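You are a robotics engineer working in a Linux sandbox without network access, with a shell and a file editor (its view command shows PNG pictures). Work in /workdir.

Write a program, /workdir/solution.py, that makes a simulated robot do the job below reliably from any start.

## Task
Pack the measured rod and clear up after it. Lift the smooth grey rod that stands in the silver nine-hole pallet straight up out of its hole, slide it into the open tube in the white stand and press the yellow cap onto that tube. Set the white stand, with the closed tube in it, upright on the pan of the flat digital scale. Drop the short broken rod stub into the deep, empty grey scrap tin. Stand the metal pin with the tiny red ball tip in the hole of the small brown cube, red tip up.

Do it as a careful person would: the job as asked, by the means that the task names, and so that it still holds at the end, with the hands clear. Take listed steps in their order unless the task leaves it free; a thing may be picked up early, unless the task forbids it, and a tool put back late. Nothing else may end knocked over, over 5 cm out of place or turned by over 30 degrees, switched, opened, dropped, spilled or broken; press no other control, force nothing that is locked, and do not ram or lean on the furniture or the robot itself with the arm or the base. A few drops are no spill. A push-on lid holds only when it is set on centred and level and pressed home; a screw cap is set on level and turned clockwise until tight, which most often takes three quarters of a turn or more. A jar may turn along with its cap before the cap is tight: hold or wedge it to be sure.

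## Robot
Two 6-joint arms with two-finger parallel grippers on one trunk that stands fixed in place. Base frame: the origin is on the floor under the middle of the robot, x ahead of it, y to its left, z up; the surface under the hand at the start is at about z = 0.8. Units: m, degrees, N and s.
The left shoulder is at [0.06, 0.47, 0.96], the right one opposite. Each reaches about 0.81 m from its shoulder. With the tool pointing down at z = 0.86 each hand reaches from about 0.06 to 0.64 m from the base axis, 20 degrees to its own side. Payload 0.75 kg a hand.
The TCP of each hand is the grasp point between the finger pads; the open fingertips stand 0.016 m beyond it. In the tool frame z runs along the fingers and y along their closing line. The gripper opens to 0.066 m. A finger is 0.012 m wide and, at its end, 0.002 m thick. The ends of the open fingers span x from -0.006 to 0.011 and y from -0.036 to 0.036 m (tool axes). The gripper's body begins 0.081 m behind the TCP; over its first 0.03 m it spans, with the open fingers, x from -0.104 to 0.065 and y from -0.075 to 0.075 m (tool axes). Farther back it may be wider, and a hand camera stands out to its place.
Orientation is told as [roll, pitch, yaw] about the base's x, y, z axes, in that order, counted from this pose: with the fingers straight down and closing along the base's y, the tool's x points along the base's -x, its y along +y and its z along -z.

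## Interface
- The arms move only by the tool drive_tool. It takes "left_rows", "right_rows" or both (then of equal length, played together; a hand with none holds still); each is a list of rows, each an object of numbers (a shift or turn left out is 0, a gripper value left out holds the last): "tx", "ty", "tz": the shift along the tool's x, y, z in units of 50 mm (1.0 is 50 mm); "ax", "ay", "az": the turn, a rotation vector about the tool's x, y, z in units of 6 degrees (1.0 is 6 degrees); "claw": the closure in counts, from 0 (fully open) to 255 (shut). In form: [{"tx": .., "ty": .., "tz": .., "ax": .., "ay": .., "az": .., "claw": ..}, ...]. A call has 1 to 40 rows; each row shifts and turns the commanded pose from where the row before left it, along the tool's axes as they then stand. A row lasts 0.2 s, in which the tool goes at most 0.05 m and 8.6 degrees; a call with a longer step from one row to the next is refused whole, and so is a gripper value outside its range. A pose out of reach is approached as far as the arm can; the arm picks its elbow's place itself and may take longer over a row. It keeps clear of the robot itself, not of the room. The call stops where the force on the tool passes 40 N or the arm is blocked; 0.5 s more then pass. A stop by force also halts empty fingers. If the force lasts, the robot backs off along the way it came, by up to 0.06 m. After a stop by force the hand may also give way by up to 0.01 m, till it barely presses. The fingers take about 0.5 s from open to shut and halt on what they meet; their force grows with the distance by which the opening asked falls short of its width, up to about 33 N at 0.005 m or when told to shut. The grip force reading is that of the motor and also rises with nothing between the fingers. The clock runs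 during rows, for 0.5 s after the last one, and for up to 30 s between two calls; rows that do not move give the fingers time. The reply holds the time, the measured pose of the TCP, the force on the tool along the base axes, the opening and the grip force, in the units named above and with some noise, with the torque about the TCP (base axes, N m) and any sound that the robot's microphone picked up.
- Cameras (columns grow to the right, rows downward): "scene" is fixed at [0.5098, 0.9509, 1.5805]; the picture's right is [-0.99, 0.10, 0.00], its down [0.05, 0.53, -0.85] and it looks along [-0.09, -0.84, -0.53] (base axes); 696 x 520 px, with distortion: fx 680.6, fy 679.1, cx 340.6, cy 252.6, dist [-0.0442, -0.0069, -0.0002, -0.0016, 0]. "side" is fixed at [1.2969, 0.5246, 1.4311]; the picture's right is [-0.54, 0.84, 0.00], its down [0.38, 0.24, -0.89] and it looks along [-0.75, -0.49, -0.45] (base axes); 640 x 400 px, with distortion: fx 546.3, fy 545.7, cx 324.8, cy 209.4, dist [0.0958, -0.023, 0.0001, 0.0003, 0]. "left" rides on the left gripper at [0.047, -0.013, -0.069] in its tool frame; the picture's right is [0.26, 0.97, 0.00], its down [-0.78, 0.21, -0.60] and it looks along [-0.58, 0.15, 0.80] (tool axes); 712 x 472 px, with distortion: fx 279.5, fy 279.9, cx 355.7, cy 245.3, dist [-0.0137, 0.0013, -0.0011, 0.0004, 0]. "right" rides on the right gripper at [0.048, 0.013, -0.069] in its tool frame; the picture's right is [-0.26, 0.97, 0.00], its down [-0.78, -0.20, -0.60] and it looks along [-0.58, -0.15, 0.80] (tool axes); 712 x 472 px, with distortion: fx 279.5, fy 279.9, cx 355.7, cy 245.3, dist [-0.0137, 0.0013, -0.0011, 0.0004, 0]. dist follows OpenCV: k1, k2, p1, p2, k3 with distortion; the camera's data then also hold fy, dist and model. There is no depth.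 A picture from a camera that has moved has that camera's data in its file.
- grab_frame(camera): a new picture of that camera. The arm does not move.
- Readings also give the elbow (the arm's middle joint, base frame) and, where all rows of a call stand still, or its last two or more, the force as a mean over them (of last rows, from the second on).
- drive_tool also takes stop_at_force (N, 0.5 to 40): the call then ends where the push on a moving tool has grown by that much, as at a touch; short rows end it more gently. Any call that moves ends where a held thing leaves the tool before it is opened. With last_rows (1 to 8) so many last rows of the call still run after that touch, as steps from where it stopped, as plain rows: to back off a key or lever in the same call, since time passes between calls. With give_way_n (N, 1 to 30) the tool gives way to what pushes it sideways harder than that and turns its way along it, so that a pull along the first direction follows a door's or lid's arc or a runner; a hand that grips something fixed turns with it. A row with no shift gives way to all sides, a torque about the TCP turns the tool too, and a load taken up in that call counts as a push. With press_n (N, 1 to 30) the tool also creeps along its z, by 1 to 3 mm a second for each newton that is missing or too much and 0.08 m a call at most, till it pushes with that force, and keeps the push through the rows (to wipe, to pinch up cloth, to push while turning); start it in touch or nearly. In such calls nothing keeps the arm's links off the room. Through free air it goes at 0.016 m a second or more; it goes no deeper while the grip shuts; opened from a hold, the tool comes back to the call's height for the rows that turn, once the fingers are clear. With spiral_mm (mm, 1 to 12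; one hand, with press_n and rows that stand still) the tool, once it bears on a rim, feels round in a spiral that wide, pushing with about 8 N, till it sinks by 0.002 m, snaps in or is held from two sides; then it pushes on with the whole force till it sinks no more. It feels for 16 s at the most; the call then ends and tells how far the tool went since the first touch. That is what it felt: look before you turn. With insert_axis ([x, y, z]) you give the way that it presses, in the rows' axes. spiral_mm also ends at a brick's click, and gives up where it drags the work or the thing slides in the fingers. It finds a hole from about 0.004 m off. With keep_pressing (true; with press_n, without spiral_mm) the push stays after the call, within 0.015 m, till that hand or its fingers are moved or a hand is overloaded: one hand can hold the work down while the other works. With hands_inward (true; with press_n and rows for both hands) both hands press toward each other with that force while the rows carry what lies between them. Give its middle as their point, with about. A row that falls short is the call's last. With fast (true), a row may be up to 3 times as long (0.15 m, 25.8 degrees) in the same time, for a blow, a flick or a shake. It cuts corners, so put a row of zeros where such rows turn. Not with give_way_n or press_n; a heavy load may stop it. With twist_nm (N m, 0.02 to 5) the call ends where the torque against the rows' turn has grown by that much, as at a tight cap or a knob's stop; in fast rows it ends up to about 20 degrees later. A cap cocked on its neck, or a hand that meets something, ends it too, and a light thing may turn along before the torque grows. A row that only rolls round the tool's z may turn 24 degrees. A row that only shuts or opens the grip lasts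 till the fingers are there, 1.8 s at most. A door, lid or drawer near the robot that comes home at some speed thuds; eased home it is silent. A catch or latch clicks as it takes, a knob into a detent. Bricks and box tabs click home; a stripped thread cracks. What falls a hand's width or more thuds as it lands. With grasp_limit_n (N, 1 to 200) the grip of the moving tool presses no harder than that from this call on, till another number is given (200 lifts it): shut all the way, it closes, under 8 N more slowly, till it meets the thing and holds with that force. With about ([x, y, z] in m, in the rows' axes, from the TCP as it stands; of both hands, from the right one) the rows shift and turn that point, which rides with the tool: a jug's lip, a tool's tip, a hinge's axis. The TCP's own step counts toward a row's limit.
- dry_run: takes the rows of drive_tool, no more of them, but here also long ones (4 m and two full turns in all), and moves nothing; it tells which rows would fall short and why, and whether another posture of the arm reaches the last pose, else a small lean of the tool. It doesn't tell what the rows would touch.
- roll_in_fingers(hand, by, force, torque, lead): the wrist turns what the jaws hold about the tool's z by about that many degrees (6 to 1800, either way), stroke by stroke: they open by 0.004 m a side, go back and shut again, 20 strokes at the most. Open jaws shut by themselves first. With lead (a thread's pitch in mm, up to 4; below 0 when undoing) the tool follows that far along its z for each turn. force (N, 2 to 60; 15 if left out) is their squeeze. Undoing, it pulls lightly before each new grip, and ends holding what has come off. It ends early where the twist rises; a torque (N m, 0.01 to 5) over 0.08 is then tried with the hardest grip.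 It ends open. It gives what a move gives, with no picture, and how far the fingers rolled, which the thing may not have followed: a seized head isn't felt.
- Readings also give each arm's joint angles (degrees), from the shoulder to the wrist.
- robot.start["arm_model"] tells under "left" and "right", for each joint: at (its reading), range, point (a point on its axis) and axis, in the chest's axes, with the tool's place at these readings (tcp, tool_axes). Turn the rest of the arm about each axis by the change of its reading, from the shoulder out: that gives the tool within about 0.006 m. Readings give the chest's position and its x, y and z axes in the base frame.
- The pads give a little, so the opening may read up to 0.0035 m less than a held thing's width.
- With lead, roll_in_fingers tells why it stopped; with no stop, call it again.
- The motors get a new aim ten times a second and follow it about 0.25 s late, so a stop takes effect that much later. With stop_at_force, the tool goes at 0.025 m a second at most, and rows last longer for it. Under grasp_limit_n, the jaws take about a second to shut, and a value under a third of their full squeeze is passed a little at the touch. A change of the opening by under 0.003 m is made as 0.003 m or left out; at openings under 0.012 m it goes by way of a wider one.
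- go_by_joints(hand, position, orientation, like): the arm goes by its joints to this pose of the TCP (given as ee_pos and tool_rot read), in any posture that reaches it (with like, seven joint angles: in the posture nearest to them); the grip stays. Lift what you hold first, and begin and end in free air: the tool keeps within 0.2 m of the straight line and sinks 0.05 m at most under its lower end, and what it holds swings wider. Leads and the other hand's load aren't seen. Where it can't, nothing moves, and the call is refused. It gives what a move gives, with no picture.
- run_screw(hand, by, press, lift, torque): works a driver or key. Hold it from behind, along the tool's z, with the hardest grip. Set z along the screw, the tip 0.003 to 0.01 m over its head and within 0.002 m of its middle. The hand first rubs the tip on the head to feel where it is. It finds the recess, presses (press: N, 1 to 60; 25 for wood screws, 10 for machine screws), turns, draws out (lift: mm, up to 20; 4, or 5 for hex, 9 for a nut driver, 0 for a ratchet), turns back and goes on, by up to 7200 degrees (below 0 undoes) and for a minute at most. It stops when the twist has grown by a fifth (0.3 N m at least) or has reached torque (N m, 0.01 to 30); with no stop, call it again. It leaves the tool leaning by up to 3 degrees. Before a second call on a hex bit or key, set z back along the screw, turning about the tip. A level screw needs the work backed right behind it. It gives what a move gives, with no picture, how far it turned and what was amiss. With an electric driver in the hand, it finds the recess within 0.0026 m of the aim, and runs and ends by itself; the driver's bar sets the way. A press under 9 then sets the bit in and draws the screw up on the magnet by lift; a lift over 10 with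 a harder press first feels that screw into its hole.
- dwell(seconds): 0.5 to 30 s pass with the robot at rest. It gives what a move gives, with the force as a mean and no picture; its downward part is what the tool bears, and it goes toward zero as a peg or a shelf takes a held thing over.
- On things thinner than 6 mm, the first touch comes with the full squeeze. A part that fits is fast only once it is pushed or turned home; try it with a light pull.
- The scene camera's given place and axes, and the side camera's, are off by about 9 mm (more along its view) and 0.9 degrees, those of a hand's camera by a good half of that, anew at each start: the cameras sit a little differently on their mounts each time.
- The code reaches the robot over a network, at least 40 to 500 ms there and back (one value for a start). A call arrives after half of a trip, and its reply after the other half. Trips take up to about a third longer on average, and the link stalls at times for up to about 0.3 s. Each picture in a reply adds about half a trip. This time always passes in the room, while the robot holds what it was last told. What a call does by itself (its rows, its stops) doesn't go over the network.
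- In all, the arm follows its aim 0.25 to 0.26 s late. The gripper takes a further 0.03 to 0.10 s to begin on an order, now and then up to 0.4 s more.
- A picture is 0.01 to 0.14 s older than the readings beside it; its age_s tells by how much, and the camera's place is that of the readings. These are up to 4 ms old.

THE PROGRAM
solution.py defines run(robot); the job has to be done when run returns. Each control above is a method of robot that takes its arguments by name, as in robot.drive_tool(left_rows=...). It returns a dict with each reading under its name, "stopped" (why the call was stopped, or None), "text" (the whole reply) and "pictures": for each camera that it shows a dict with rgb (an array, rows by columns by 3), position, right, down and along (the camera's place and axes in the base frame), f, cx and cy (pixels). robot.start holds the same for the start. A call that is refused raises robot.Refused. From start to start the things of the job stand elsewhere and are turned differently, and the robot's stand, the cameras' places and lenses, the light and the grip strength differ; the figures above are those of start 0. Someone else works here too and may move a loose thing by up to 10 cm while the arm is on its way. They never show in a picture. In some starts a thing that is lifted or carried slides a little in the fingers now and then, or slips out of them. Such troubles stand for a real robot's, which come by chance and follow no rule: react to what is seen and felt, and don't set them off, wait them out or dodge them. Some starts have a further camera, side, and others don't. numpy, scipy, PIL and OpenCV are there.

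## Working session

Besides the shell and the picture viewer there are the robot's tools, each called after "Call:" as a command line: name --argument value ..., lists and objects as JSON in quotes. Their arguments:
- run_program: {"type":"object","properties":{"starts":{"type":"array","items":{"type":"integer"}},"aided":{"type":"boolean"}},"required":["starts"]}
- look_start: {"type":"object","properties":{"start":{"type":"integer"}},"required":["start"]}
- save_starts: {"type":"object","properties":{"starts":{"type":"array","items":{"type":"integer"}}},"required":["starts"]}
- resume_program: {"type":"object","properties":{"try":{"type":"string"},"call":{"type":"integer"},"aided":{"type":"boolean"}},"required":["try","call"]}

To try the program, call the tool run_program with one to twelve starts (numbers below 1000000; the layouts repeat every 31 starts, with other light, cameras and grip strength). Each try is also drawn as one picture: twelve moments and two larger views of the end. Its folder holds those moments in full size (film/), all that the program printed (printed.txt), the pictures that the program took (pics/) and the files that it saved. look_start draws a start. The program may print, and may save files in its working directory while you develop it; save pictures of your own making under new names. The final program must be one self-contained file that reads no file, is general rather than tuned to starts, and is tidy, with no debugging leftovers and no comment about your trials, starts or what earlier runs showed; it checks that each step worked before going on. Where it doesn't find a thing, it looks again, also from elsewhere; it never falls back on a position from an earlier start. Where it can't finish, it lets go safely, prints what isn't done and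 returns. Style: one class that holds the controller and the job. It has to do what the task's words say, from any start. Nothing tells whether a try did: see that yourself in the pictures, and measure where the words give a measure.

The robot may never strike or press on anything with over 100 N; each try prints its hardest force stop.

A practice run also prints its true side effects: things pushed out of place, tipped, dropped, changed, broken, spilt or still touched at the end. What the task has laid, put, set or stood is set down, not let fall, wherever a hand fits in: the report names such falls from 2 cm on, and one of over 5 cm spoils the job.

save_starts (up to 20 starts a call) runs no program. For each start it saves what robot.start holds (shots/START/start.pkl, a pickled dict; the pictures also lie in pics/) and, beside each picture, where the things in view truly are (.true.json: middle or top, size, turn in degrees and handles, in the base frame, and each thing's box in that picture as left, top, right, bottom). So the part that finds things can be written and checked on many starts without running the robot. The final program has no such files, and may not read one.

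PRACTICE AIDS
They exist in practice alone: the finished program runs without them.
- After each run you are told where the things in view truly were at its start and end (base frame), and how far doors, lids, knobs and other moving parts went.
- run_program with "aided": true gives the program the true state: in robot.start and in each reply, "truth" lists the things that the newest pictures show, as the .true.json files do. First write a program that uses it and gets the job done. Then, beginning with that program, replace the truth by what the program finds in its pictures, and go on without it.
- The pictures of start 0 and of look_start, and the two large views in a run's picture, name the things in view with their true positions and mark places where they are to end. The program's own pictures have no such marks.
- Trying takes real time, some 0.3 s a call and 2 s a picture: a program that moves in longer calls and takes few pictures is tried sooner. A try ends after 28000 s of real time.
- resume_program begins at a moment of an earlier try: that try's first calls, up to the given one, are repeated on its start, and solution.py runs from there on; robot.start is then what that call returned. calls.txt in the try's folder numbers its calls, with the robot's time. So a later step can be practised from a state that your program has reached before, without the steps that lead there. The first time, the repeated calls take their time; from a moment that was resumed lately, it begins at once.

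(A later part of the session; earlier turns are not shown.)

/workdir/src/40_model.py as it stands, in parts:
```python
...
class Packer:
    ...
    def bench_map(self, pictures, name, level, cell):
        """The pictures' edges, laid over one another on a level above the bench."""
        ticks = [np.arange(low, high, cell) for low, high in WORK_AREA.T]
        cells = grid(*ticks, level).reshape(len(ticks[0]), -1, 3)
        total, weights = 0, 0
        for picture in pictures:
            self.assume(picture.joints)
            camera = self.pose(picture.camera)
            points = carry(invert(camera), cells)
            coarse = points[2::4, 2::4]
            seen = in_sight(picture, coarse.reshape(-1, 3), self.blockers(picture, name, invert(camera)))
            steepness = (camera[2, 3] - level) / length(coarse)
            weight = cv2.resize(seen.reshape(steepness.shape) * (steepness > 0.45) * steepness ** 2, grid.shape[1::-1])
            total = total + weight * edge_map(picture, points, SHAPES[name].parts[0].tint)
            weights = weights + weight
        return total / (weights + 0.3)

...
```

```bash
cd /workdir; cat src/60_job.py src/90_run.py
```

```text
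    # ------------------------------------------------------------ handling

    def round_grips(self, name):
        """The grips on a round thing as it rests, each with the pose of the hand in the thing's axes."""
        pose, thing, heights = self.pose(name), SHAPES[name], HOLDS[name].heights
        floor = carry(pose, thing.solids[0].points)[:, 2].min()
        if abs(pose[2, 2]) > 0.95:
            heights = [heights[0] if pose[2, 2] > 0 else thing.top - heights[0]]
            angles = grid(range(0, 360, 15), 0, range(5, 55, 5)) * DEG
        else:
            angles = grid(np.arctan2(pose[1, 2], pose[0, 2]) / DEG + [0, 180], range(-24, 25, 12), range(-55, 60, 5)) * DEG
        grips = []
        for height, (heading, roll, lean), gap in itertools.product(heights, angles, (OPENINGS[name], thing.width + 9)):
            hand = shift(*carry(pose, height * UP)) @ turn(z=heading) @ turn(x=roll) @ pointing(0, lean) @ shift(*-PAD)
            # Close to the floor, a thing is taken with the very tips of the fingers.
            sunk = floor + 1 + abs(roll) * gap / 2 - carry(hand, TOES)[:, 2].min()
            grips.append(Record(pose=invert(pose) @ hand @ shift(z=min(0, sunk / hand[2, 2])), height=height, gap=gap,
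                                cost=lean ** 2 + 80 * roll ** 2 + 2 * (gap < OPENINGS[name])))
        return grips

    def grips(self, name):
        """The grips on a thing. The stand is taken by its long sides, a little behind the tube."""
        if name != "stand":
            return self.round_grips(name)
        return [Record(pose=turn(z=end) @ shift(-back, 0, 26) @ pointing(0, lean * DEG) @ shift(*-PAD),
                       gap=OPENINGS[name], cost=((lean - 35) / 20) ** 2 + ((back - 12) / 10) ** 2)
                for end in (0, np.pi) for lean in (35, 40, 45, 50, 55) for back in (15, 22, 30)]

    def apt_grips(self, name):
        """Those of the grips with which a thing can be brought into its seat."""
        if name not in SEATS:
            return self.grips(name)
        hold, grips = HOLDS[name], self.grips(name)
        for grip in grips:
            lean = np.arctan2(-grip.pose[2, 0], -grip.pose[2, 2]) / DEG
            grip.cost += ((lean - hold.lean) / 15) ** 2 + ((grip.height - hold.heights[0]) / 10) ** 2
        return [grip for grip in grips if grip.cost < 13 and grip.height > hold.heights[0] - 13]

    def round_goals(self, name, height):
        """For a grip: a cost and the hand's poses (upright and tipped) with the thing's foot at a height in its seat."""
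        def goals(grip):
            poses = [shift(*self.top(TARGETS[name])[:2], height) @ turn(z=yaw * DEG) @ grip for yaw in range(0, 360, 15)]
            return [(0, pose, pose @ shift(z=-15) @ turn(y=ENTRIES[name].tip * DEG)) for pose in poses]

        return goals

    def resting_goals(self, name):
        """The same for setting a thing down on the bare bench, between the other things and toward its target."""
        obstacles = KDTree(self.skin(self.others(name))[:, :2])
        corners = [self.pose(other)[:2, 3] for other in self.others(name) if self.nodes[other].parent is None]
        places = [place for ends in itertools.combinations(corners, 2) for place in np.linspace(*ends, 13)]
        places = np.reshape([place for place in places if self.support(place) == 0], (-1, 2))
        rests = []
        for rest, yaw in itertools.product([UPRIGHT] if name == "stand" else [UPRIGHT, LYING], range(0, 360, 30)):
            pose = turn(z=yaw * DEG) @ resting(name, rest, 6)
            rooms = obstacles.query(places[:, None] + carry(pose, SHAPES[name].skin[::3])[:, :2])[0].min(1)
            # A thing that has to lie is handiest with its top toward the robot.
            costs = 200 / (rooms + 1) + length(places - self.top(TARGETS[name])[:2]) / 70 + lies(pose) * (5 + 3 * pose[0, 2])
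            rests += [(costs[best], shift(*places[best]) @ pose) for best in np.argsort(costs)[:40:13] if rooms[best] > 10]
        return lambda grip: [(cost, pose @ turn(z=-np.arctan2(grip[1, 2], grip[0, 2])) @ grip) for cost, pose in rests]

    def best_goal(self, hand, name, goals):
        """The cost and the pose of the best among goals for a hand that carries a thing."""
        obstacles = self.skin(self.others(name))
        ranked = [(cost + max(clumsiness(self.joints_for(hand, pose)) for pose in poses), poses) for cost, *poses in goals]
        best = np.inf, None
        for cost, poses in sorted(ranked, key=first):
            if cost >= best[0]:
                break
            cost += max(self.crowding(pose, OPENINGS[name], obstacles) for pose in poses)
            best = min(best, (cost, poses[0]), key=first)
        return best

    def plan(self, name, grips, goals):
        """Choose the hand and the grip that best take a thing to one of its goals. Where none can, the hand is None."""
        start, obstacles = self.pose(name), self.skin(self.others(name))
        picks = [(grip.cost + clumsiness(self.joints_for(hand, start @ grip.pose)), hand, grip)
                 for hand in HANDS for grip in grips]
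        best, weighed = Record(cost=np.inf, hand=None), 0
        for cost, hand, grip in sorted(picks, key=first):
            if cost >= best.cost or weighed > 100:
                break
            cost += self.crowding(shift(z=3 * lies(start)) @ start @ grip.pose, grip.gap, obstacles)
            if cost < best.cost:
                cost += self.best_goal(hand, name, goals(grip.pose))[0]
                weighed += cost < np.inf
            if cost < best.cost:
                best = Record(cost=cost, hand=hand, grip=grip)
        return best

    def apt_plan(self, name, goals):
        """The plan that takes a thing to its target; of a rod that lies, either end may become the top."""
        plan = self.plan(name, self.apt_grips(name), goals)
        if name == "rod" and lies(self.pose(name)):
            before = self.snapshot()
            self.put(name, None, self.pose(name) @ shift(z=ROD_LENGTH) @ UPSIDE_DOWN, spread(1.5, 0.5, 0.5, 2))
            reverse = self.plan(name, self.apt_grips(name), goals)
            if reverse.cost < plan.cost:
                return reverse
            self.restore(before)
        return plan

    def pick(self, name, plan, lift):
        """Take a thing and lift it straight up. Gives the hand that holds it."""
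        require(plan.hand, f"no hand can take the {name}")
        hand, grip = plan.hand, plan.grip

        def above(height):
            return shift(z=height) @ self.pose(name) @ grip.pose

        clear = max(30, self.skin([name])[:, 2].max() + 30 - above(0)[2, 3])
        self.approach(hand, name, lambda: above(clear), grip.gap)
        self.steer(hand, above(clear - 10), within=2)
        self.slide(hand, above(9), -UP, 8, within=3)
        self.watch(hand, name)
        if lies(self.pose(name)):
            self.slide(hand, above(3), -UP, 3, within=1)
            reached = self.slide(hand, above(-4), -UP, 1.5, give=3) < 7
            # Fingers that close on a slant have to keep bearing down, to stay on the floor.
            if abs(self.pose(hand)[2, 1]) < 0.1:
                self.relax(hand)
        else:
            reached = self.slide(hand, above(0), -UP, 3, give=10, within=1) < 3
        require(reached, f"the fingers did not get down to the {name}")
        self.drive(hand, [], 0)
        if not -4 < self.gap(hand) - SHAPES[name].width < 2:
            self.drive(hand, [], grip.gap)
            raise RuntimeError(f"the fingers missed the {name}")
        self.centre_in_hand(hand, name)
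        self.look(hand)
        require(self.rise(hand, lift), f"the {name} did not come up")
        return hand

    def take(self, name, goals, lift):
        """Pick up a thing, unless it is held already. One that lies too awkwardly is set down anew instead."""
        if self.nodes[name].parent not in HANDS:
            self.put_down()
            plan = self.apt_plan(name, goals)
            if not plan.hand:
                self.pick(name, self.plan(name, self.grips(name), self.resting_goals(name)), lift)
                self.put_down()
                raise RuntimeError(f"the {name} had to be set down anew for a better grip")
            self.pick(name, plan, lift)
        return self.nodes[name].parent

    def centre_in_hand(self, hand, name):
        """The shut fingers have drawn a thing's axis into the plane between them."""
        self.attach(name, hand)
        self.loosen(name, np.array([0.5, 3, 0.5, 3 * DEG, 0.7 * DEG, 3 * DEG]), self.pose(hand))
        view = self.nodes[name].pose
        points = np.array([[0, 0, 0], UP * SHAPES[name].top] + [[50, 0, 0]] * (SHAPES[name].period > 0))
        slopes = np.c_[np.tile(view[1, :3], (len(points), 1)), np.cross(points, view[1, :3])] / 0.3
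        self.correct(hand, name, Record(view=view, weight=slopes.T @ slopes, pull=slopes.T @ carry(view, points)[:, 1] / -0.3))

    def foot(self, name):
        """Where a held thing's foot is in the hand."""
        return self.nodes[name].pose[:3, 3]

    def aiming(self, hand, name, goals):
        """Choose how a hand holds a thing over its target.

        Gives a function for the hand's pose by the height of the thing's foot, its offset and a turn about it.
        """
        target = TARGETS[name]
        goal = self.best_goal(hand, name, goals(self.pose(hand, name)))[1]
        require(goal is not None, f"the {target} is out of reach")
        seat = shift(*-self.top(target)) @ goal @ self.pose(name, hand)

        def aim(height, offset=np.zeros(3), tip=np.zeros(3)):
            foot = (self.top(target) + seat[:3, 3]) * [1, 1, 0] + height * UP + offset
            return shift(*foot) @ turn(*tip) @ frame(seat[:3, :3]) @ self.pose(hand, name)

        return aim

    def enter(self, hand, name, aim):
        """Lead the held thing past the rim of its seat and right it; gives whether it went in."""
        entry, target = ENTRIES[name], TARGETS[name]
        rim = SHAPES[target].top
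        way = unit(aim(rim)[:3, :3] @ (self.foot(name) - self.nodes[hand + " camera"].pose[:3, 3]) * [1, 1, 0])

        def at(past, over, tip=entry.tip):
            return aim(rim + over, past * way, np.cross(UP, way) * tip * DEG)

        def lead(before, after, stride, **limits):
            self.slide(hand, at(*after), direction(at(*before), at(*after)), stride, self.foot(name), **limits)

        def height():
            return self.pose(name)[2, 3] - rim

        self.steer(hand, at(*entry.route[0]), self.foot(name), 1.5)
        lead(*entry.route[:2], 3, within=1.5)
        self.watch(hand, target)
        for before, after in zip(entry.route[1:], entry.route[2:]):
            lead(before, after, 1.5, give=5, within=0.7)
        if entry.tip:
            past, over = entry.route[-1]
            edge = max(over, height() - 0.5) - SHAPES[name].width / 2 * abs(entry.tip) * DEG
            self.glide(hand, at(past + 1, edge, 0), stride=1)
        self.slide(hand, at(*entry.end, 0), -UP, 2, self.foot(name), give=9, within=1)
        self.watch(hand, target)
        if target in SEATS:
            self.seat(target)
        if height() < 0.6 * entry.end[1]:
            return True
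        self.rise(hand, entry.route[0][1] - height())
        self.watch(hand, target)
        return False

    def insert(self, name, goals, lift):
        """Take a thing to its seat and into its mouth. Gives the hand, and its pose by the height of the foot."""
        target = TARGETS[name]
        hand = self.take(name, goals, lift)
        aim = self.aiming(hand, name, goals)
        self.approach(hand, target, lambda: aim(SHAPES[target].top + ENTRIES[name].route[0][1] + 14))
        require(any(self.enter(hand, name, aim) for _ in range(3)), f"the {name} did not get past the rim of the {target}")
        return hand, aim

    def release(self, hand, name, retreat):
        """Let go of a thing, and draw the hand away."""
        self.relax(hand)
        self.attach(name, None)
        self.loosen(name, spread(1.5, 3, 2, 1))
        self.drive(hand, [], OPENINGS[name])
        self.glide(hand, shift(z=retreat) @ self.pose(hand) @ shift(z=-retreat / 2))

    def check(self, hand, name):
        """Look at a thing that a hand has just let go of."""
        if not self.shows(self.look(hand, name), name):
            self.relocate(name)

    def put_down(self):
        """Set whatever a hand holds down on the bench."""
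        for hand in HANDS:
            for name in self.riders(hand)[:1]:
                goal = self.best_goal(hand, name, self.resting_goals(name)(self.pose(hand, name)))[1]
                require(goal is not None, f"there is no room to put the {name} down")
                self.go(hand, shift(z=25) @ goal)
                self.steer(hand, shift(z=12) @ goal, within=3)
                self.slide(hand, goal, -UP, 5, within=2)
                self.slide(hand, shift(z=-20) @ goal, -UP, 2, give=5)
                self.release(hand, name, 50)
                self.check(hand, name)

    # ------------------------------------------------------------ the steps

    def pack_rod(self):
        self.need("rod", "stand", "tube")
        hand, aim = self.insert("rod", self.round_goals("rod", 28), 26)
        toe = carry(self.pose(hand), TOES)[:, 2].min()
        low = max(TUBE_FLOOR, self.pose("rod")[2, 3] - toe + TUBE_TOP + 3)
        self.slide(hand, aim(low), -UP, 10, self.foot("rod"), give=14, within=2)
        require(self.pose("rod")[2, 3] < STAND_TOP + 15, "the rod stuck in the tube")
        self.release(hand, "rod", 30)
        self.seat("rod")
        self.check(hand, "rod")

    def cap_tube(self):
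        self.need("cap", "rod")
        goals = self.round_goals("cap", TUBE_TOP)
        if self.nodes["cap"].parent == "tube" and self.pose("cap")[2, 3] < TUBE_TOP - 2.5:
            hand = self.take("cap", goals, 0)
        else:
            hand = self.insert("cap", goals, 5)[0]
        push = self.top("tube") - 19 * UP - self.pose("cap")[:3, 3]
        self.slide(hand, shift(*push) @ self.pose(hand), -UP, 3, self.foot("cap"), give=45)
        self.presses += 1
        self.release(hand, "cap", 30)
        self.seat("cap")
        self.check(hand, "cap")

    def scale_in_view(self):
        """Whether the scene camera sees the scale where the model has it."""
        fit = self.observe(self.photograph("scene"), "scale")
        return bool(fit) and fit.match >= MATCH

    def weigh_stand(self):
        def goals(grip):
            pan = self.pose("scale") @ PAN
            return [((x * x + y * y) / 20 ** 2 + 2 * np.sin(2 * yaw * DEG) ** 2, pan @ shift(x, y) @ turn(z=yaw * DEG) @ grip)
                    for x in (-20, -10, 0) for y in (-20, -10, 0, 10, 20) for yaw in range(0, 360, 15)]

        self.put_down()
        self.need("cap", "scale")
        self.relocate("scale")
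        self.park("left")
        watched = self.scale_in_view()
        hand = self.take("stand", goals, 8)
        aim = self.aiming(hand, "stand", goals)
        self.go(hand, aim(SCALE_TOP + 30))
        # The stand hides most of the scale from the hand's own camera.
        require("scale" in self.look(hand, "stand").seen or not watched or self.scale_in_view(), "the scale has been moved")
        self.steer(hand, aim(SCALE_TOP + 16), self.foot("stand"), 3)
        self.slide(hand, aim(SCALE_TOP + 4), -UP, 5, self.foot("stand"), within=2)
        self.slide(hand, aim(SCALE_TOP - 10), -UP, 3, self.foot("stand"), give=8)
        require(abs(self.pose("stand")[2, 3] - SCALE_TOP) < 8, "the stand did not come to rest on the pan")
        self.release(hand, "stand", 65)
        self.seat("tube")
        self.check(hand, "stand")

    def scrap_stub(self):
        def goals(_):
            return [((height - 55) / 5, self.pose("tin") @ shift(z=height) @ pointing(heading * DEG, lean * DEG) @ shift(-2))
                    for height in (55, 65, 75) for heading in range(0, 360, 30) for lean in (0, 15, 30)]

        self.need("stub", "tin")
        hand = self.take("stub", goals, 5)
        aim = self.aiming(hand, "stub", goals)
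        low = (self.best_goal(hand, "stub", goals(None))[1] @ self.pose("stub", hand))[2, 3]
        self.approach(hand, "tin", lambda: aim(TIN_TOP + 30))
        self.steer(hand, aim(TIN_TOP + 10), self.foot("stub"), 3)
        require(self.slide(hand, aim(low), -UP, 12, within=3) < 12, "the stub did not get down into the tin")
        self.attach("stub", None)
        self.nodes["stub"].known = False
        self.drive(hand, [], 22)
        self.glide(hand, shift(z=50) @ self.pose(hand))
        pictures = []
        for distance in (170, 200, 230):
            pictures += self.look_at(self.top("tin"), distance, pictures, ["tin"])
            if len(pictures) > 1 and self.find(pictures, "stub") and self.done("stub"):
                return
        self.search("stub")

    def stand_pin(self):
        self.need("pin", "cube")
        hand = self.insert("pin", self.round_goals("pin", CUBE_FLOOR + 5), 8)[0]
        down = shift(z=CUBE_FLOOR + 1 - self.pose("pin")[2, 3])
        self.slide(hand, down @ self.pose(hand), -UP, 5, self.foot("pin"), give=10, within=1.5)
        require(self.pose("pin")[2, 3] < CUBE_TOP - 15, "the pin stuck in the cube")
        self.release(hand, "pin", 45)
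        self.seat("pin")
        self.check(hand, "pin")

    def done(self, name):
        """Whether a thing has been seen in its final place."""
        if name not in self.known():
            return False
        node = self.nodes[name]
        if name == "stub":
            return self.support(self.top(name)) == TIN_FLOOR
        if name == "stand":
            place = invert(PAN) @ self.pose(name, "scale")
            return length(place[:2, 3]) < 36 and abs(place[2, 3]) < 4 and tilt(place) < 4 * DEG
        fast = name != "cap" or self.snapped or self.presses >= 3
        return fast and node.parent == SEATS[name][0] and node.pose[2, 3] < SEATS[name][1] + 2

    def attempt(self, step, name=None):
        """Carry out a step until it has got a thing to its place, or else until it has run through once.

        After every three setbacks, what is in hand is set down and taken anew.
        """
        for count in range(ATTEMPTS):
            if self.done(name):
                break
            try:
                if count % 3 == 0:
                    self.put_down()
                step()
                if name is None:
                    break
            except (RuntimeError, self.robot.Refused) as setback:
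                print(f"Setback: {setback}.")
        return self.done(name)

    def withdraw(self):
        self.put_down()
        for hand in HANDS:
            self.park(hand)

    def work(self):
        """Do the steps, look over the packed tube, and make good in a second round what is still amiss."""
        self.attempt(self.survey)
        for last_round in (False, True):
            for name, step in (("rod", self.pack_rod), ("cap", self.cap_tube), ("stand", self.weigh_stand)):
                if not self.attempt(step, name):
                    break
            self.attempt(self.scrap_stub, "stub")
            self.attempt(self.stand_pin, "pin")
            if self.done("stand") and not last_round:
                self.attempt(lambda: self.relocate("cap"))
        self.attempt(self.withdraw)
        for name, target in TARGETS.items():
            if not self.done(name):
                print(f"Not done: the {name} has not been seen in its place at the {target}.")


def run(robot):
    Packer(robot).work()
```

```bash
cd /workdir; sed -i 's/steepness \*\* 2, grid.shape\[1::-1\])/steepness ** 2, cells.shape[1::-1])/' src/40_model.py; cd dev; ./build.sh; cat ed.py fnd.py; ls; python3 -m pyflakes ../job.py 2>&1 | head; time ./py fnd.py rod 18_0:37-48 2>&1 | tail -8
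```

```text
def sub(f,a,b):
    import glob
    f=glob.glob('/workdir/src/%s*'%f)[0] if isinstance(f,int) else f
    s=open(f).read(); assert s.count(a)==1,(f,a,s.count(a)); open(f,'w').write(s.replace(a,b))
def method(name,text,after=None):
    "replace (or add after another) a def in src"
    import glob,re
    for f in sorted(glob.glob('/workdir/src/*.py')):
        s=open(f).read(); m=re.search(r'^( *)def %s\(.*?\n(?=\n+(?:\1|)[^ \n]|\n*\Z)'%(after or name),s,re.S|re.M)
        if m:
            text=text.strip('\n')+'\n' if text else ''
            gap='\n' if m.group(1) else '\n\n'
            new=s[:m.end()]+gap+text+s[m.end():] if after else s[:m.start()]+text+s[m.end()+(0 if text else len(gap)):]
            open(f,'w').write(new); return
    raise KeyError(after or name)
"offline find: fnd.py name run:pics ..."
from show import *
import time
def test(name,spec,verbose=True):
    run,idx=spec.split(':'); idx=list(eval('['+idx+']')) if '(' not in idx else list(eval(idx))
    pics=[load(run,i)[1] for i in idx]; P=load(run,idx[-1])[0]
    tr={}
    for p in pics: tr.update(true_centres(p.d['truth']))
    t=time.time(); O=P.observe; log=[]
    def obs(p,n):
        f=O(p,n); log.append((p,f,centre(P,n),tilt(P.pose(n)))); return f
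    P.observe=obs
    ok=P.find(pics,name)
    print(spec,ok,centre(P,name).round() if ok else '', 'tilt %.0f'%(tilt(P.pose(name))/DEG),'true',tr.get(name,np.zeros(3)).round(),'%.1fs'%(time.time()-t))
    if verbose:
        rows=[]
        for k in range(0,len(log),len(pics)):
            L=log[k:k+len(pics)]; ev=sum(f.shown*(f.match-.5) for _,f,_,_ in L if f)
            rows.append((ev,'   ev %.2f %s t%.0f '%(ev,L[-1][2].round(),L[-1][3]/DEG)+' '.join('%.2f/%.1f'%(f.match,f.shown) if f else '-' for _,f,_,_ in L)))
        for e,r in sorted(rows,reverse=True)[:3]: print(r)
    return P,pics
if __name__=='__main__':
    for spec in sys.argv[2:]: test(sys.argv[1],spec)
__pycache__
acc.py
ba.py
build.sh
capt.py
crop.py
drops.py
ed.py
err.py
fake.py
fine.py
fit1.py
fit1.txt
fitplay.py
fk
fnd.py
fric.py
fric2.py
fric3.py
fric4.py
grips.py
hand.py
held.py
ih2.py
inhand.py
jl.py
kin.py
l2.py
land.py
lay.py
layouts.py
lg
m0.png
m1.png
ov.py
pal.py
pics.py
py
sheet.py
show.py
slips.py
sw.py
sw2.py
sw3.py
sw4.py
t1.py
t2.py
tq.py
tr.py
trials
troubles.py
vis.py
vis_gamma.py
wrap.py
z.py
python3.13: No module named pyflakes
                              ~~~~^^^^^^^^^^^^^^^^^^
  File "/workdir/dev/fnd.py", line 6, in test
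    pics=[load(run,i)[1] for i in idx]; P=load(run,idx[-1])[0]
          ~~~~^^^^^^^
  File "/workdir/dev/show.py", line 8, in load
    run=rundir(run); d=pickle.load(open(run+'/s/%03d.pkl'%i,'rb')); d['shot']['rgb']=cv2.imdecode(d['shot']['rgb'],-1)
                                   ~~~~^^^^^^^^^^^^^^^^^^^^^^^^^^
FileNotFoundError: [Errno 2] No such file or directory: '/workdir/runs/018_start0/s/-11.pkl'
real	0m0.496s
user	0m0.438s
sys	0m0.053s
```

```bash
cd /workdir/dev; time ./py fnd.py rod "18_0:range(37,49)" 2>&1 | tail -8; cat show.py ov.py lg trials; cat fake.py
```

```text
18_0:range(37,49) True [ 517. -132.    5.] tilt 90 true [ 514. -125.    5.] 7.6s
   ev 1.64 [ 517. -132.    5.] t90 0.84/1.0 0.72/0.4 - 0.88/1.0 - 0.79/0.6 - 0.72/1.0 0.62/1.0 0.80/1.0 - -
   ev 0.68 [ 544. -126.    5.] t90 0.70/0.8 - - 0.66/0.9 - 0.63/0.7 - 0.59/0.8 0.51/0.8 0.77/0.8 - -
   ev -0.16 [531. -64.   5.] t90 - 0.50/1.0 0.43/0.9 - - - - - 0.85/0.4 - 0.27/0.7 0.43/1.0
"show.py run 'pic list' cols scale [crop x0,y0,x1,y1] [raw]"
from ov import *
import pickle,glob
from sheet import sheet,lab
def rundir(r):
    a,b=r.split('_'); return '/workdir/runs/%03d_start%s'%(int(a),b)
def load(run,i,when='after'):
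    run=rundir(run); d=pickle.load(open(run+'/s/%03d.pkl'%i,'rb')); d['shot']['rgb']=cv2.imdecode(d['shot']['rgb'],-1)
    r=Record(start=pickle.load(open(run+'/start.pkl','rb')),grab_frame=lambda camera:{'pictures':{camera:d['shot']}})
    P=Packer(r); P.reply=d['reply']; P.restore(d[when]); P.command=d['command']; pic=P.photograph(d['hand']); pic.matches=d['matches']; pic.rgb=d['shot']['rgb']; pic.d=d
    return P,pic
if __name__=='__main__':
    import os; os.system('rm -f /workdir/dev/m0.png')
    ims=[]; z=float(sys.argv[3]); crop=eval(sys.argv[4]) if len(sys.argv)>4 else None
    for spec in sys.argv[1].split():
        run,idx=spec.split(':'); idx=eval(idx)
        for i in ([idx] if isinstance(idx,int) else idx):
            P,pic=load(run,i); im=overlay(P,pic,pic.rgb,z,[] if len(sys.argv)>5 else None)
            if crop: im=im[int(crop[1]*z):int(crop[3]*z),int(crop[0]*z):int(crop[2]*z)]
            ims.append(lab(im,'%s:%d'%(run,i)))
    sheet(ims,int(sys.argv[2]),'/workdir/dev/m0.png')
import sys; sys.path[:0]=['/workdir','/workdir/dev']
import job; from job import *
def overlay(P,pic,rgb,z=1,names=None):
    im=cv2.resize(rgb,None,fx=z,fy=z,interpolation=cv2.INTER_CUBIC if z>1 else cv2.INTER_AREA) if z!=1 else rgb.copy()
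    for n in (P.known() if names is None else names):
        v=P.pose(n,pic.camera); m=outline(SHAPES[n],v,4/pic.focal[0]); X=carry(v,m[:,:3])
        if not len(X): continue
        k=in_sight(pic,X,P.blockers(pic,n,invert(P.pose(pic.camera)))); q=getattr(pic,'matches',{}).get(n)
        col=(0,128,255) if q is None else (0,255,0) if q>=MATCH else (255,0,0)
        for u in (project(pic,X[k])+.5)*z-.5: cv2.circle(im,tuple(np.round(u).astype(int)),0 if z<2 else 1,col,-1)
    return im
NAMES=dict(pallet='aluminium rod pallet',stand='tube stand',tube='packing tube',cube='master pin stand',cap='tube cap',scale='flat digital scale',rod='carbide rod blank',stub='broken rod stub',tin='carbide scrap tin',pin='ruby tipped master pin')
MID=dict(pallet=33,stand=20,tube=50,cube=20,cap=14,scale=9,rod=50,stub=15,tin=38,pin=44)
def true_centres(tr):
    t={a['name']:a for a in tr or []}
    return {n:1000*np.array(t[k]['centre'])-BENCH_TOP-[5*(n=='pallet'),0,0] for n,k in NAMES.items() if k in t}
def centre(P,n): return carry(P.pose(n),[0,0,MID[n]])
#!/bin/bash
# lg 10_22 from to [grep -v pattern]
d=$(printf "/workdir/runs/%03d_start%s" ${1%_*} ${1#*_})
awk -v a=$2 -v b=$3 '$1>=a && $1<=b' $d/log.txt | grep -v "STATE\|< rise\|< steer\|None${4:+\\|$4}" | sed 's/^ *//; s/  */ /g' | cut -c1-${W:-200}
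#!/bin/bash
for d in /workdir/runs/$1_*; do echo -n "${d##*_}: "; grep "TRIAL\|SETBACK" $d/log.txt | awk '{ if($2=="TRIAL"){ if($3!=l) printf " %s@%s:",$3,$1; l=$3; printf ($4=="True"?"+":"-")} else {m=""; for(i=3;i<=NF;i++) m=m" "$i; if(m!=pm) printf " [%s%s]",$1,m; pm=m} } END{print ""}'; done
"smoke test with an ideal arm; the model comes from saved truth and every look succeeds: fake.py start"
import sys,os,pickle,json,glob; sys.path[:0]=['/workdir','/workdir/dev']
os.makedirs('/tmp/fake',exist_ok=True); os.chdir('/tmp/fake')
import wrap; from wrap import *
def truth(n):
    T=[]
    for f in glob.glob('/workdir/shots/%d/**/*.true.json'%n,recursive=True):
        j=json.load(open(f)); T+=j if isinstance(j,list) else j['things']
    return T
def fill(P,n):
    R.P=P
    c=true_centres(truth(n)); s=spread(.2,.2,.1,.1); t=c.get('tube',c.get('stand'))
    for k,o in dict(pallet=(-73,-168),scale=(20,150),stand=(0,0),cube=(-180,-50),cap=(-130,20),tin=(-150,250),stub=(-120,90)).items(): P.put(k,None,shift(*(c[k][:2] if k in c else t[:2]+o)),s)
    P.put('tube','stand',np.eye(4),s); P.put('rod','pallet',shift(42,42,44),s); P.put('pin',None,shift(t[0]-95,t[1]-131-44,69)@turn(x=-np.pi/2),s)
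class R:
    Refused=KeyError
    def __init__(s,n):
        s.start=pickle.load(open('/workdir/shots/%d/start.pkl'%n,'rb')); s.p={h:read_pose(s.start,h) for h in HANDS}; s.r={k:v for k,v in s.start.items() if k not in('pictures','arm_model')}
        s.L={h:read_links(s.start,h) for h in HANDS}; s.q={h:backward(s.L[h],s.p[h])+SAG for h in HANDS}
    def drive_tool(s,**k):
        for h in HANDS:
            for r in k.get(h+'_rows',[]):
                s.p[h]=s.p[h]@from_step(np.array([r.get(a,0) for a in('tx','ty','tz','ax','ay','az')])*np.repeat([50,6*DEG],3))
                c=backward(s.L[h],s.p[h])+SAG; old=s.q[h]; s.q[h]=np.clip(s.q[h],c-STICK,c+STICK)
                P=R.P
                if P.nodes['stand'].parent==h:
                    foot=(forward(s.L[h],s.q[h])[0]@P.nodes['stand'].pose)[:3,3]
                    if foot[2]<min(P.support(foot)%40-.7,(forward(s.L[h],old)[0]@P.nodes['stand'].pose)[2,3]): s.q[h]=old
                if 'claw' in r: s.r[h+'_finger_gap']=.066*(1-r['claw']/255)
            p=forward(s.L[h],s.q[h])[0]
            s.r={**s.r,h+'_ee_pos':(p[:3,3]+BENCH_TOP)/1e3,h+'_tool_rot':Rotation.from_matrix((p@turn(y=np.pi))[:3,:3]).as_euler('xyz',degrees=True)}
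        return s.r
if __name__=='__main__':
    n=int(sys.argv[1]); Dev.survey=lambda s:(fill(s,n),exec(os.environ.get('PUT',''),globals(),dict(s=s)))
    Dev.look=lambda s,hand,*a,**k:Record(eye=s.pose(hand+' camera')[:3,3],seen=set(s.known()),missed=set(),fits={k:Record(match=1,shown=1,surprise=0) for k in s.known()})
    def gap(s,hand):
        g=1000*s.reply[hand+'_finger_gap']
        for m in OPENINGS:
            if m in s.known() and outside(SHAPES[m].solids[0].planes,carry(s.pose(hand,m),[PAD,[2,0,13]])).min()<1: g=max(g,SHAPES[m].width-1)
        return g
    Dev.gap=gap
    Dev.find=lambda s,p,name:s.put('stub',None,s.pose('tin')@shift(z=4),spread(.2,.2,.1,.1)) or True
    def look(s,hand,*a,L=Dev.look):
        if s.nodes['cap'].parent=='tube': s.nodes['cap'].pose=shift(z=87); s.snapped=True
        if s.nodes['stand'].parent is None and s.support(s.top('stand'))==18: s.nodes['stand'].pose[2,3]=18
        return L(s,hand)
    Dev.look=look
    Dev.scale_in_view=lambda s:True
    def drive(s,hand,aims,gap=None,D=Dev.drive,**o):
        if s.nodes['stand'].parent==hand and aims:
            t=max(tilt(a@s.nodes['stand'].pose) for a in aims)/DEG
            if t>3: s.say('JOINTS tilt %.1f'%t)
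        return D(s,hand,aims,gap,**o)
    Dev.drive=drive
    exec(os.environ.get('PRE','')); main(R(n))
real	0m9.205s
user	0m8.066s
sys	0m0.558s
```

Call:
run_program --starts '[8,14,10,18,19,20]' --aided true

```text
start 8: the program ran to its end; ended at 1001 s after 687 calls; force stops 1, the hardest at 40 N; side effects: none; picture: runs/020_start8/film.png
truly, at the start (base frame, m): carbide rod blank middle [0.519, -0.315, 0.894], turned 180.0 degrees; yellow cap packing tube top [0.55, -0.188, 0.809], turned 180.0 degrees; packing tube middle [0.55, -0.188, 0.85], turned 180.0 degrees; tube stand middle [0.55, -0.188, 0.82], turned 180.0 degrees; flat digital scale pan top [0.588, -0.038, 0.818], turned -90.0 degrees; broken rod stub middle [0.418, -0.015, 0.815], turned -21.0 degrees; carbide scrap tin middle [0.5, 0.135, 0.838], turned 163.0 degrees; ruby tipped master pin middle [0.455, -0.32, 0.869], turned 180.0 degrees; master pin stand bore top [0.37, -0.238, 0.808], turned 180.0 degrees; flat digital scale tare button middle [0.484, -0.093, 0.819], slid to -0.0 (shut 0.0, open 0.002); tube cap middle [0.42, -0.168, 0.814], turned 180.0 degrees; oil felt tin middle [0.38, 0.242, 0.808], turned 180.0 degrees; master pin stand middle [0.37, -0.238, 0.82], turned 180.0 degrees; aluminium rod pallet middle [0.482, -0.357, 0.833], turned 180.0 degrees; flat digital scale middle [0.57, -0.038, 0.809], turned -90.0 degrees; machine hatch door middle [0.39, -0.646, 1.366], slid to 0.0 (shut 0.0, open 0.37)
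truly, at the end (base frame, m): carbide rod blank middle [0.583, -0.047, 0.878], turned 161.0 degrees; yellow cap packing tube top [0.582, -0.047, 0.827], turned 163.0 degrees; packing tube middle [0.582, -0.047, 0.868], turned 163.0 degrees; tube stand middle [0.582, -0.048, 0.838], turned -165.0 degrees; flat digital scale pan top [0.588, -0.038, 0.818], turned -90.0 degrees; broken rod stub middle [0.482, 0.134, 0.81], turned 82.0 degrees; carbide scrap tin middle [0.498, 0.135, 0.838], turned 163.0 degrees; ruby tipped master pin middle [0.375, -0.244, 0.852], turned 20.0 degrees; master pin stand bore top [0.374, -0.244, 0.808], turned -180.0 degrees; felt oiling block middle [0.39, 0.362, 0.812], turned -165.0 degrees; aluminium rod pallet middle [0.482, -0.357, 0.833], turned 180.0 degrees; master pin stand middle [0.374, -0.244, 0.82], turned -180.0 degrees; oil felt tin middle [0.38, 0.242, 0.808], turned 180.0 degrees; machine hatch door middle [0.39, -0.646, 1.366], slid to 0.0 (shut 0.0, open 0.37); bench brush middle [0.617, 0.497, 0.822], turned -160.0 degrees; measuring spindle middle [0.35, -0.82, 1.124], turned to 0.0 degrees (shut 0.0, open 360.0)
truly, parts that move: flat digital scale tare button slides from 0 (shut) to 2 (open) mm: -0 at the start, -0 to -0 on the way, -0 at the end; machine hatch door slides from 0 (shut) to 370 (open) mm: 0 at the start, 0 to 0 on the way, 0 at the end; ink pad lid turns from 0 (shut) to 180 (open) degrees: 180 at the start, 180 to 180 on the way, 180 at the end; measuring spindle turns from 0 (shut) to 360 (open) degrees: 0 at the start, 0 to 0 on the way, 0 at the end

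start 14: the program ran to its end; ended at 1254 s after 627 calls; force stops 1, the hardest at 40 N; side effects: none; picture: runs/020_start14/film.png
truly, at the start (base frame, m): carbide rod blank middle [0.519, -0.336, 0.894], turned 180.0 degrees; yellow cap packing tube top [0.55, -0.21, 0.809], turned 180.0 degrees; packing tube middle [0.55, -0.21, 0.85], turned 180.0 degrees; tube stand middle [0.55, -0.21, 0.82], turned 180.0 degrees; flat digital scale pan top [0.588, -0.06, 0.818], turned -90.0 degrees; broken rod stub middle [0.428, -0.021, 0.815], turned -109.0 degrees; carbide scrap tin middle [0.391, 0.081, 0.838], turned 163.0 degrees; ruby tipped master pin middle [0.455, -0.341, 0.869], turned 180.0 degrees; master pin stand bore top [0.37, -0.26, 0.808], turned 180.0 degrees; flat digital scale tare button middle [0.484, -0.115, 0.819], slid to -0.0 (shut 0.0, open 0.002); tube cap middle [0.42, -0.19, 0.814], turned 180.0 degrees; oil felt tin middle [0.38, 0.22, 0.808], turned 180.0 degrees; master pin stand middle [0.37, -0.26, 0.82], turned 180.0 degrees; aluminium rod pallet middle [0.482, -0.378, 0.833], turned 180.0 degrees; flat digital scale middle [0.57, -0.06, 0.809], turned -90.0 degrees; machine hatch door middle [0.39, -0.646, 1.366], slid to 0.0 (shut 0.0, open 0.37)
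truly, at the end (base frame, m): carbide rod blank middle [0.581, -0.068, 0.878], turned -171.0 degrees; yellow cap packing tube top [0.581, -0.068, 0.827], turned 177.0 degrees; packing tube middle [0.581, -0.068, 0.868], turned 177.0 degrees; tube stand middle [0.58, -0.069, 0.838], turned -165.0 degrees; flat digital scale pan top [0.588, -0.06, 0.818], turned -90.0 degrees; broken rod stub middle [0.37, 0.098, 0.81], turned -39.0 degrees; carbide scrap tin middle [0.391, 0.081, 0.838], turned 163.0 degrees; ruby tipped master pin middle [0.367, -0.263, 0.852], turned 5.0 degrees; master pin stand bore top [0.367, -0.263, 0.808], turned 180.0 degrees; felt oiling block middle [0.39, 0.34, 0.812], turned -165.0 degrees; aluminium rod pallet middle [0.482, -0.378, 0.833], turned 180.0 degrees; master pin stand middle [0.367, -0.263, 0.82], turned 180.0 degrees; oil felt tin middle [0.38, 0.22, 0.808], turned 180.0 degrees; machine hatch door middle [0.39, -0.646, 1.366], slid to 0.0 (shut 0.0, open 0.37); chuck jaw middle [0.35, -0.807, 1.145], slid to -0.0 (shut 0.0, open 0.003); measuring spindle middle [0.35, -0.82, 1.124], turned to 0.0 degrees (shut 0.0, open 360.0)
truly, parts that move: flat digital scale tare button slides from 0 (shut) to 2 (open) mm: -0 at the start, -0 to -0 on the way, -0 at the end; machine hatch door slides from 0 (shut) to 370 (open) mm: 0 at the start, 0 to 0 on the way, 0 at the end; ink pad lid turns from 0 (shut) to 180 (open) degrees: 180 at the start, 180 to 180 on the way, 180 at the end; chuck jaw slides from 0 (shut) to 3 (open) mm: -0 at the start, -0 to -0 on the way, -0 at the end; measuring spindle turns from 0 (shut) to 360 (open) degrees: 0 at the start, 0 to 0 on the way, 0 at the end; station power selector turns from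 0 (shut) to 60 (open) degrees: 60 at the start, 60 to 60 on the way, 60 at the end
Not done: the stub h

start 10: the program ran to its end; ended at 857 s after 482 calls; force stops 0; side effects: none; picture: runs/020_start10/film.png
truly, at the start (base frame, m): carbide rod blank middle [0.519, -0.309, 0.894], turned -180.0 degrees; yellow cap packing tube top [0.55, -0.183, 0.809], turned -180.0 degrees; packing tube middle [0.55, -0.183, 0.85], turned -180.0 degrees; tube stand middle [0.55, -0.183, 0.82], turned -180.0 degrees; flat digital scale pan top [0.588, -0.033, 0.818], turned -90.0 degrees; broken rod stub middle [0.405, -0.046, 0.815], turned -161.0 degrees; carbide scrap tin middle [0.392, 0.099, 0.838], turned 71.0 degrees; ruby tipped master pin middle [0.455, -0.313, 0.869], turned -180.0 degrees; master pin stand bore top [0.37, -0.233, 0.808], turned -180.0 degrees; aluminium rod pallet middle [0.482, -0.351, 0.833], turned -180.0 degrees; master pin stand middle [0.37, -0.233, 0.82], turned -180.0 degrees; tube cap middle [0.42, -0.163, 0.814], turned -180.0 degrees; flat digital scale tare button middle [0.484, -0.088, 0.819], slid to -0.0 (shut 0.0, open 0.002); oil felt tin middle [0.38, 0.247, 0.808], turned -180.0 degrees; flat digital scale middle [0.57, -0.033, 0.809], turned -90.0 degrees; machine hatch door middle [0.39, -0.645, 1.366], slid to 0.0 (shut 0.0, open 0.37)
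truly, at the end (base frame, m): carbide rod blank middle [0.583, -0.042, 0.878], turned -151.0 degrees; yellow cap packing tube top [0.582, -0.042, 0.827], turned -164.0 degrees; packing tube middle [0.582, -0.042, 0.868], turned -164.0 degrees; tube stand middle [0.582, -0.043, 0.838], turned -151.0 degrees; flat digital scale pan top [0.588, -0.033, 0.818], turned -90.0 degrees; broken rod stub middle [0.403, 0.099, 0.81], turned -91.0 degrees; carbide scrap tin middle [0.392, 0.099, 0.838], turned 71.0 degrees; ruby tipped master pin middle [0.37, -0.238, 0.852], turned 2.0 degrees; master pin stand bore top [0.37, -0.239, 0.808], turned 179.0 degrees; felt oiling block middle [0.39, 0.367, 0.812], turned -165.0 degrees; rubber stamp middle [0.4, 0.55, 0.839], turned -100.0 degrees; aluminium rod pallet middle [0.482, -0.351, 0.833], turned 180.0 degrees; master pin stand middle [0.37, -0.239, 0.82], turned 179.0 degrees; oil felt tin middle [0.38, 0.247, 0.808], turned -180.0 degrees; machine hatch door middle [0.39, -0.645, 1.366], slid to 0.0 (shut 0.0, open 0.37); bench brush middle [0.617, 0.497, 0.822], turned -160.0 degrees
truly, parts that move: flat digital scale tare button slides from 0 (shut) to 2 (open) mm: -0 at the start, -0 to -0 on the way, -0 at the end; machine hatch door slides from 0 (shut) to 370 (open) mm: 0 at the start, 0 to 0 on the way, 0 at the end; ink pad lid turns from 0 (shut) to 180 (open) degrees: 180 at the start, 180 to 180 on the way, 180 at the end; chuck jaw slides from 0 (shut) to 3 (open) mm: -0 at the start, -0 to -0 on the way, -0 at the end

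start 18: the program ran to its end; ended at 1002 s after 505 calls; force stops 0; side effects: tube tipped; tube was pushed out of place; picture: runs/020_start18/film.png
truly, at the start (base frame, m): carbide rod blank middle [0.519, -0.283, 0.894], turned -180.0 degrees; yellow cap packing tube top [0.55, -0.157, 0.809], turned -180.0 degrees; packing tube middle [0.55, -0.157, 0.85], turned -180.0 degrees; tube stand middle [0.55, -0.157, 0.82], turned -180.0 degrees; flat digital scale pan top [0.588, -0.007, 0.818], turned -90.0 degrees; broken rod stub middle [0.399, -0.025, 0.815], turned -101.0 degrees; carbide scrap tin middle [0.393, 0.129, 0.838], turned -88.0 degrees; ruby tipped master pin middle [0.455, -0.287, 0.869], turned -180.0 degrees; master pin stand bore top [0.37, -0.207, 0.808], turned -180.0 degrees; master pin stand middle [0.37, -0.207, 0.82], turned -180.0 degrees; aluminium rod pallet middle [0.482, -0.325, 0.833], turned -180.0 degrees; tube cap middle [0.42, -0.137, 0.814], turned -180.0 degrees; flat digital scale tare button middle [0.484, -0.062, 0.819], slid to -0.0 (shut 0.0, open 0.002); oil felt tin middle [0.38, 0.273, 0.808], turned -180.0 degrees; flat digital scale middle [0.57, -0.007, 0.809], turned -90.0 degrees; felt oiling block middle [0.39, 0.393, 0.812], turned -165.0 degrees
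truly, at the end (base frame, m): carbide rod blank middle [0.426, -0.119, 0.81], turned -88.0 degrees; yellow cap packing tube top [0.479, -0.118, 0.81], turned -88.0 degrees; packing tube middle [0.438, -0.119, 0.811], turned -88.0 degrees; tube stand middle [0.567, -0.144, 0.82], turned -176.0 degrees; flat digital scale pan top [0.588, -0.007, 0.818], turned -90.0 degrees; broken rod stub middle [0.393, 0.112, 0.81], turned -179.0 degrees; carbide scrap tin middle [0.393, 0.129, 0.838], turned -88.0 degrees; ruby tipped master pin middle [0.37, -0.214, 0.852], turned 20.0 degrees; master pin stand bore top [0.37, -0.214, 0.808], turned -179.0 degrees; rubber stamp middle [0.4, 0.5, 0.839], turned -100.0 degrees; felt oiling block middle [0.39, 0.393, 0.812], turned -165.0 degrees; aluminium rod pallet middle [0.482, -0.325, 0.833], turned 180.0 degrees; oil felt tin middle [0.38, 0.273, 0.808], turned -180.0 degrees; master pin stand middle [0.37, -0.214, 0.82], turned -179.0 degrees; bench brush middle [0.617, 0.447, 0.822], turned -160.0 degrees; machine hatch door middle [0.39, -0.695, 1.366], slid to 0.0 (shut 0.0, open 0.37)
truly, parts that move: flat digital scale tare button slides from 0 (shut) to 2 (open) mm: -0 at the start, -0 to -0 on the way, -0 at the end; ink pad lid turns from 0 (shut) to 180 (open) degrees: 180 at the start, 180 to 180 on the way, 180 at the end; machine hatch door slides from 0 (shut) to 370 (open) mm: 0 at the start, 0 to 0 on the way, 0 at the end
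Not done: the cap ha
Not done: the stand

start 19: the program ran to its end; ended at 415 s after 188 calls; force stops 0; side effects: none; picture: runs/020_start19/film.png
truly, at the start (base frame, m): carbide rod blank middle [0.469, -0.372, 0.894], turned -180.0 degrees; yellow cap packing tube top [0.5, -0.246, 0.809], turned -180.0 degrees; packing tube middle [0.5, -0.246, 0.85], turned -180.0 degrees; tube stand middle [0.5, -0.246, 0.82], turned -180.0 degrees; flat digital scale pan top [0.538, -0.096, 0.818], turned -90.0 degrees; broken rod stub middle [0.344, -0.098, 0.815], turned 172.0 degrees; carbide scrap tin middle [0.335, 0.022, 0.838], turned -14.0 degrees; ruby tipped master pin middle [0.405, -0.376, 0.869], turned -180.0 degrees; master pin stand bore top [0.32, -0.296, 0.808], turned -180.0 degrees; rubber stamp middle [0.35, 0.55, 0.839], turned -100.0 degrees; bench brush middle [0.567, 0.497, 0.822], turned -160.0 degrees; felt oiling block middle [0.34, 0.304, 0.812], turned -165.0 degrees; ink pad lid middle [0.365, 0.677, 0.803], turned to 180.0 degrees (shut 0.0, open 180.0); marker pen middle [0.6, 0.64, 0.809], turned -168.0 degrees; machine hatch door middle [0.34, -0.645, 1.366], slid to 0.0 (shut 0.0, open 0.37); ink pad middle [0.365, 0.749, 0.807], turned -180.0 degrees
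truly, at the end (base frame, m): carbide rod blank middle [0.469, -0.372, 0.894], turned 180.0 degrees; yellow cap packing tube top [0.5, -0.246, 0.809], turned -180.0 degrees; packing tube middle [0.5, -0.246, 0.85], turned -180.0 degrees; tube stand middle [0.5, -0.246, 0.82], turned -180.0 degrees; flat digital scale pan top [0.538, -0.096, 0.818], turned -90.0 degrees; broken rod stub middle [0.353, 0.032, 0.81], turned -20.0 degrees; carbide scrap tin middle [0.336, 0.026, 0.838], turned -14.0 degrees; ruby tipped master pin middle [0.318, -0.302, 0.852], turned -10.0 degrees; master pin stand bore top [0.318, -0.302, 0.808], turned -179.0 degrees; aluminium rod pallet middle [0.432, -0.414, 0.833], turned 180.0 degrees; rubber stamp middle [0.35, 0.55, 0.839], turned -100.0 degrees; master pin stand middle [0.318, -0.302, 0.82], turned -179.0 degrees; felt oiling block middle [0.34, 0.304, 0.812], turned -165.0 degrees; tube cap middle [0.37, -0.226, 0.814], turned -180.0 degrees; bench brush middle [0.567, 0.497, 0.822], turned -160.0 degrees; machine hatch door middle [0.34, -0.645, 1.366], slid to 0.0 (shut 0.0, open 0.37)
truly, parts that move: ink pad lid turns from 0 (shut) to 180 (open) degrees: 180 at the start, 180 to 180 on the way, 180 at the end; machine hatch door slides from 0 (shut) to 370 (open) mm: 0 at the start, 0 to 0 on the way, 0 at the end; flat digital scale tare button slides from 0 (shut) to 2 (open) mm: -0 at the start, -0 to -0 on the way, -0 at the end
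Not done: the rod ha
Not done: the cap ha
Not done: the stand

start 20: the program ran to its end; ended at 1013 s after 441 calls; force stops 0; side effects: none; picture: runs/020_start20/film.png
truly, at the start (base frame, m): carbide rod blank middle [0.519, -0.298, 0.894], turned 180.0 degrees; yellow cap packing tube top [0.55, -0.172, 0.809], turned 180.0 degrees; packing tube middle [0.55, -0.172, 0.85], turned 180.0 degrees; tube stand middle [0.55, -0.172, 0.82], turned 180.0 degrees; flat digital scale pan top [0.588, -0.022, 0.818], turned -90.0 degrees; broken rod stub middle [0.422, -0.042, 0.815], turned -72.0 degrees; carbide scrap tin middle [0.385, 0.089, 0.838], turned -31.0 degrees; ruby tipped master pin middle [0.455, -0.303, 0.869], turned 180.0 degrees; master pin stand bore top [0.37, -0.222, 0.808], turned 180.0 degrees; aluminium rod pallet middle [0.482, -0.34, 0.833], turned 180.0 degrees; flat digital scale tare button middle [0.484, -0.077, 0.819], slid to -0.0 (shut 0.0, open 0.002); oil felt tin middle [0.38, 0.258, 0.808], turned 180.0 degrees; tube cap middle [0.42, -0.152, 0.814], turned 180.0 degrees; master pin stand middle [0.37, -0.222, 0.82], turned 180.0 degrees; machine hatch door middle [0.39, -0.696, 1.366], slid to 0.0 (shut 0.0, open 0.37); flat digital scale middle [0.57, -0.022, 0.809], turned -90.0 degrees
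truly, at the end (base frame, m): carbide rod blank middle [0.519, -0.298, 0.894], turned 180.0 degrees; yellow cap packing tube top [0.581, -0.032, 0.827], turned -138.0 degrees; packing tube middle [0.581, -0.032, 0.868], turned -138.0 degrees; tube stand middle [0.582, -0.032, 0.838], turned -150.0 degrees; flat digital scale pan top [0.588, -0.022, 0.818], turned -90.0 degrees; broken rod stub middle [0.4, 0.1, 0.81], turned -49.0 degrees; carbide scrap tin middle [0.388, 0.091, 0.838], turned -31.0 degrees; ruby tipped master pin middle [0.582, -0.032, 0.872], turned -5.0 degrees; master pin stand bore top [0.37, -0.222, 0.808], turned 180.0 degrees; rubber stamp middle [0.4, 0.5, 0.839], turned -100.0 degrees; felt oiling block middle [0.39, 0.378, 0.812], turned -165.0 degrees; aluminium rod pallet middle [0.482, -0.34, 0.833], turned 180.0 degrees; oil felt tin middle [0.38, 0.258, 0.808], turned 180.0 degrees; master pin stand middle [0.37, -0.222, 0.82], turned 180.0 degrees; bench brush middle [0.617, 0.447, 0.822], turned -160.0 degrees; machine hatch door middle [0.39, -0.696, 1.366], slid to 0.0 (shut 0.0, open 0.37)
truly, parts that move: flat digital scale tare button slides from 0 (shut) to 2 (open) mm: -0 at the start, -0 to -0 on the way, -0 at the end; machine hatch door slides from 0 (shut) to 370 (open) mm: 0 at the start, 0 to 0 on the way, 0 at the end; ink pad lid turns from 0 (shut) to 180 (open) degrees: 180 at the start, 180 to 180 on the way, 180 at the end; spare key turns from 0 (shut) to 360 (open) degrees: 0 at the start, 0 to 0 on the way, 0 at the end
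Not done: the pin ha
```

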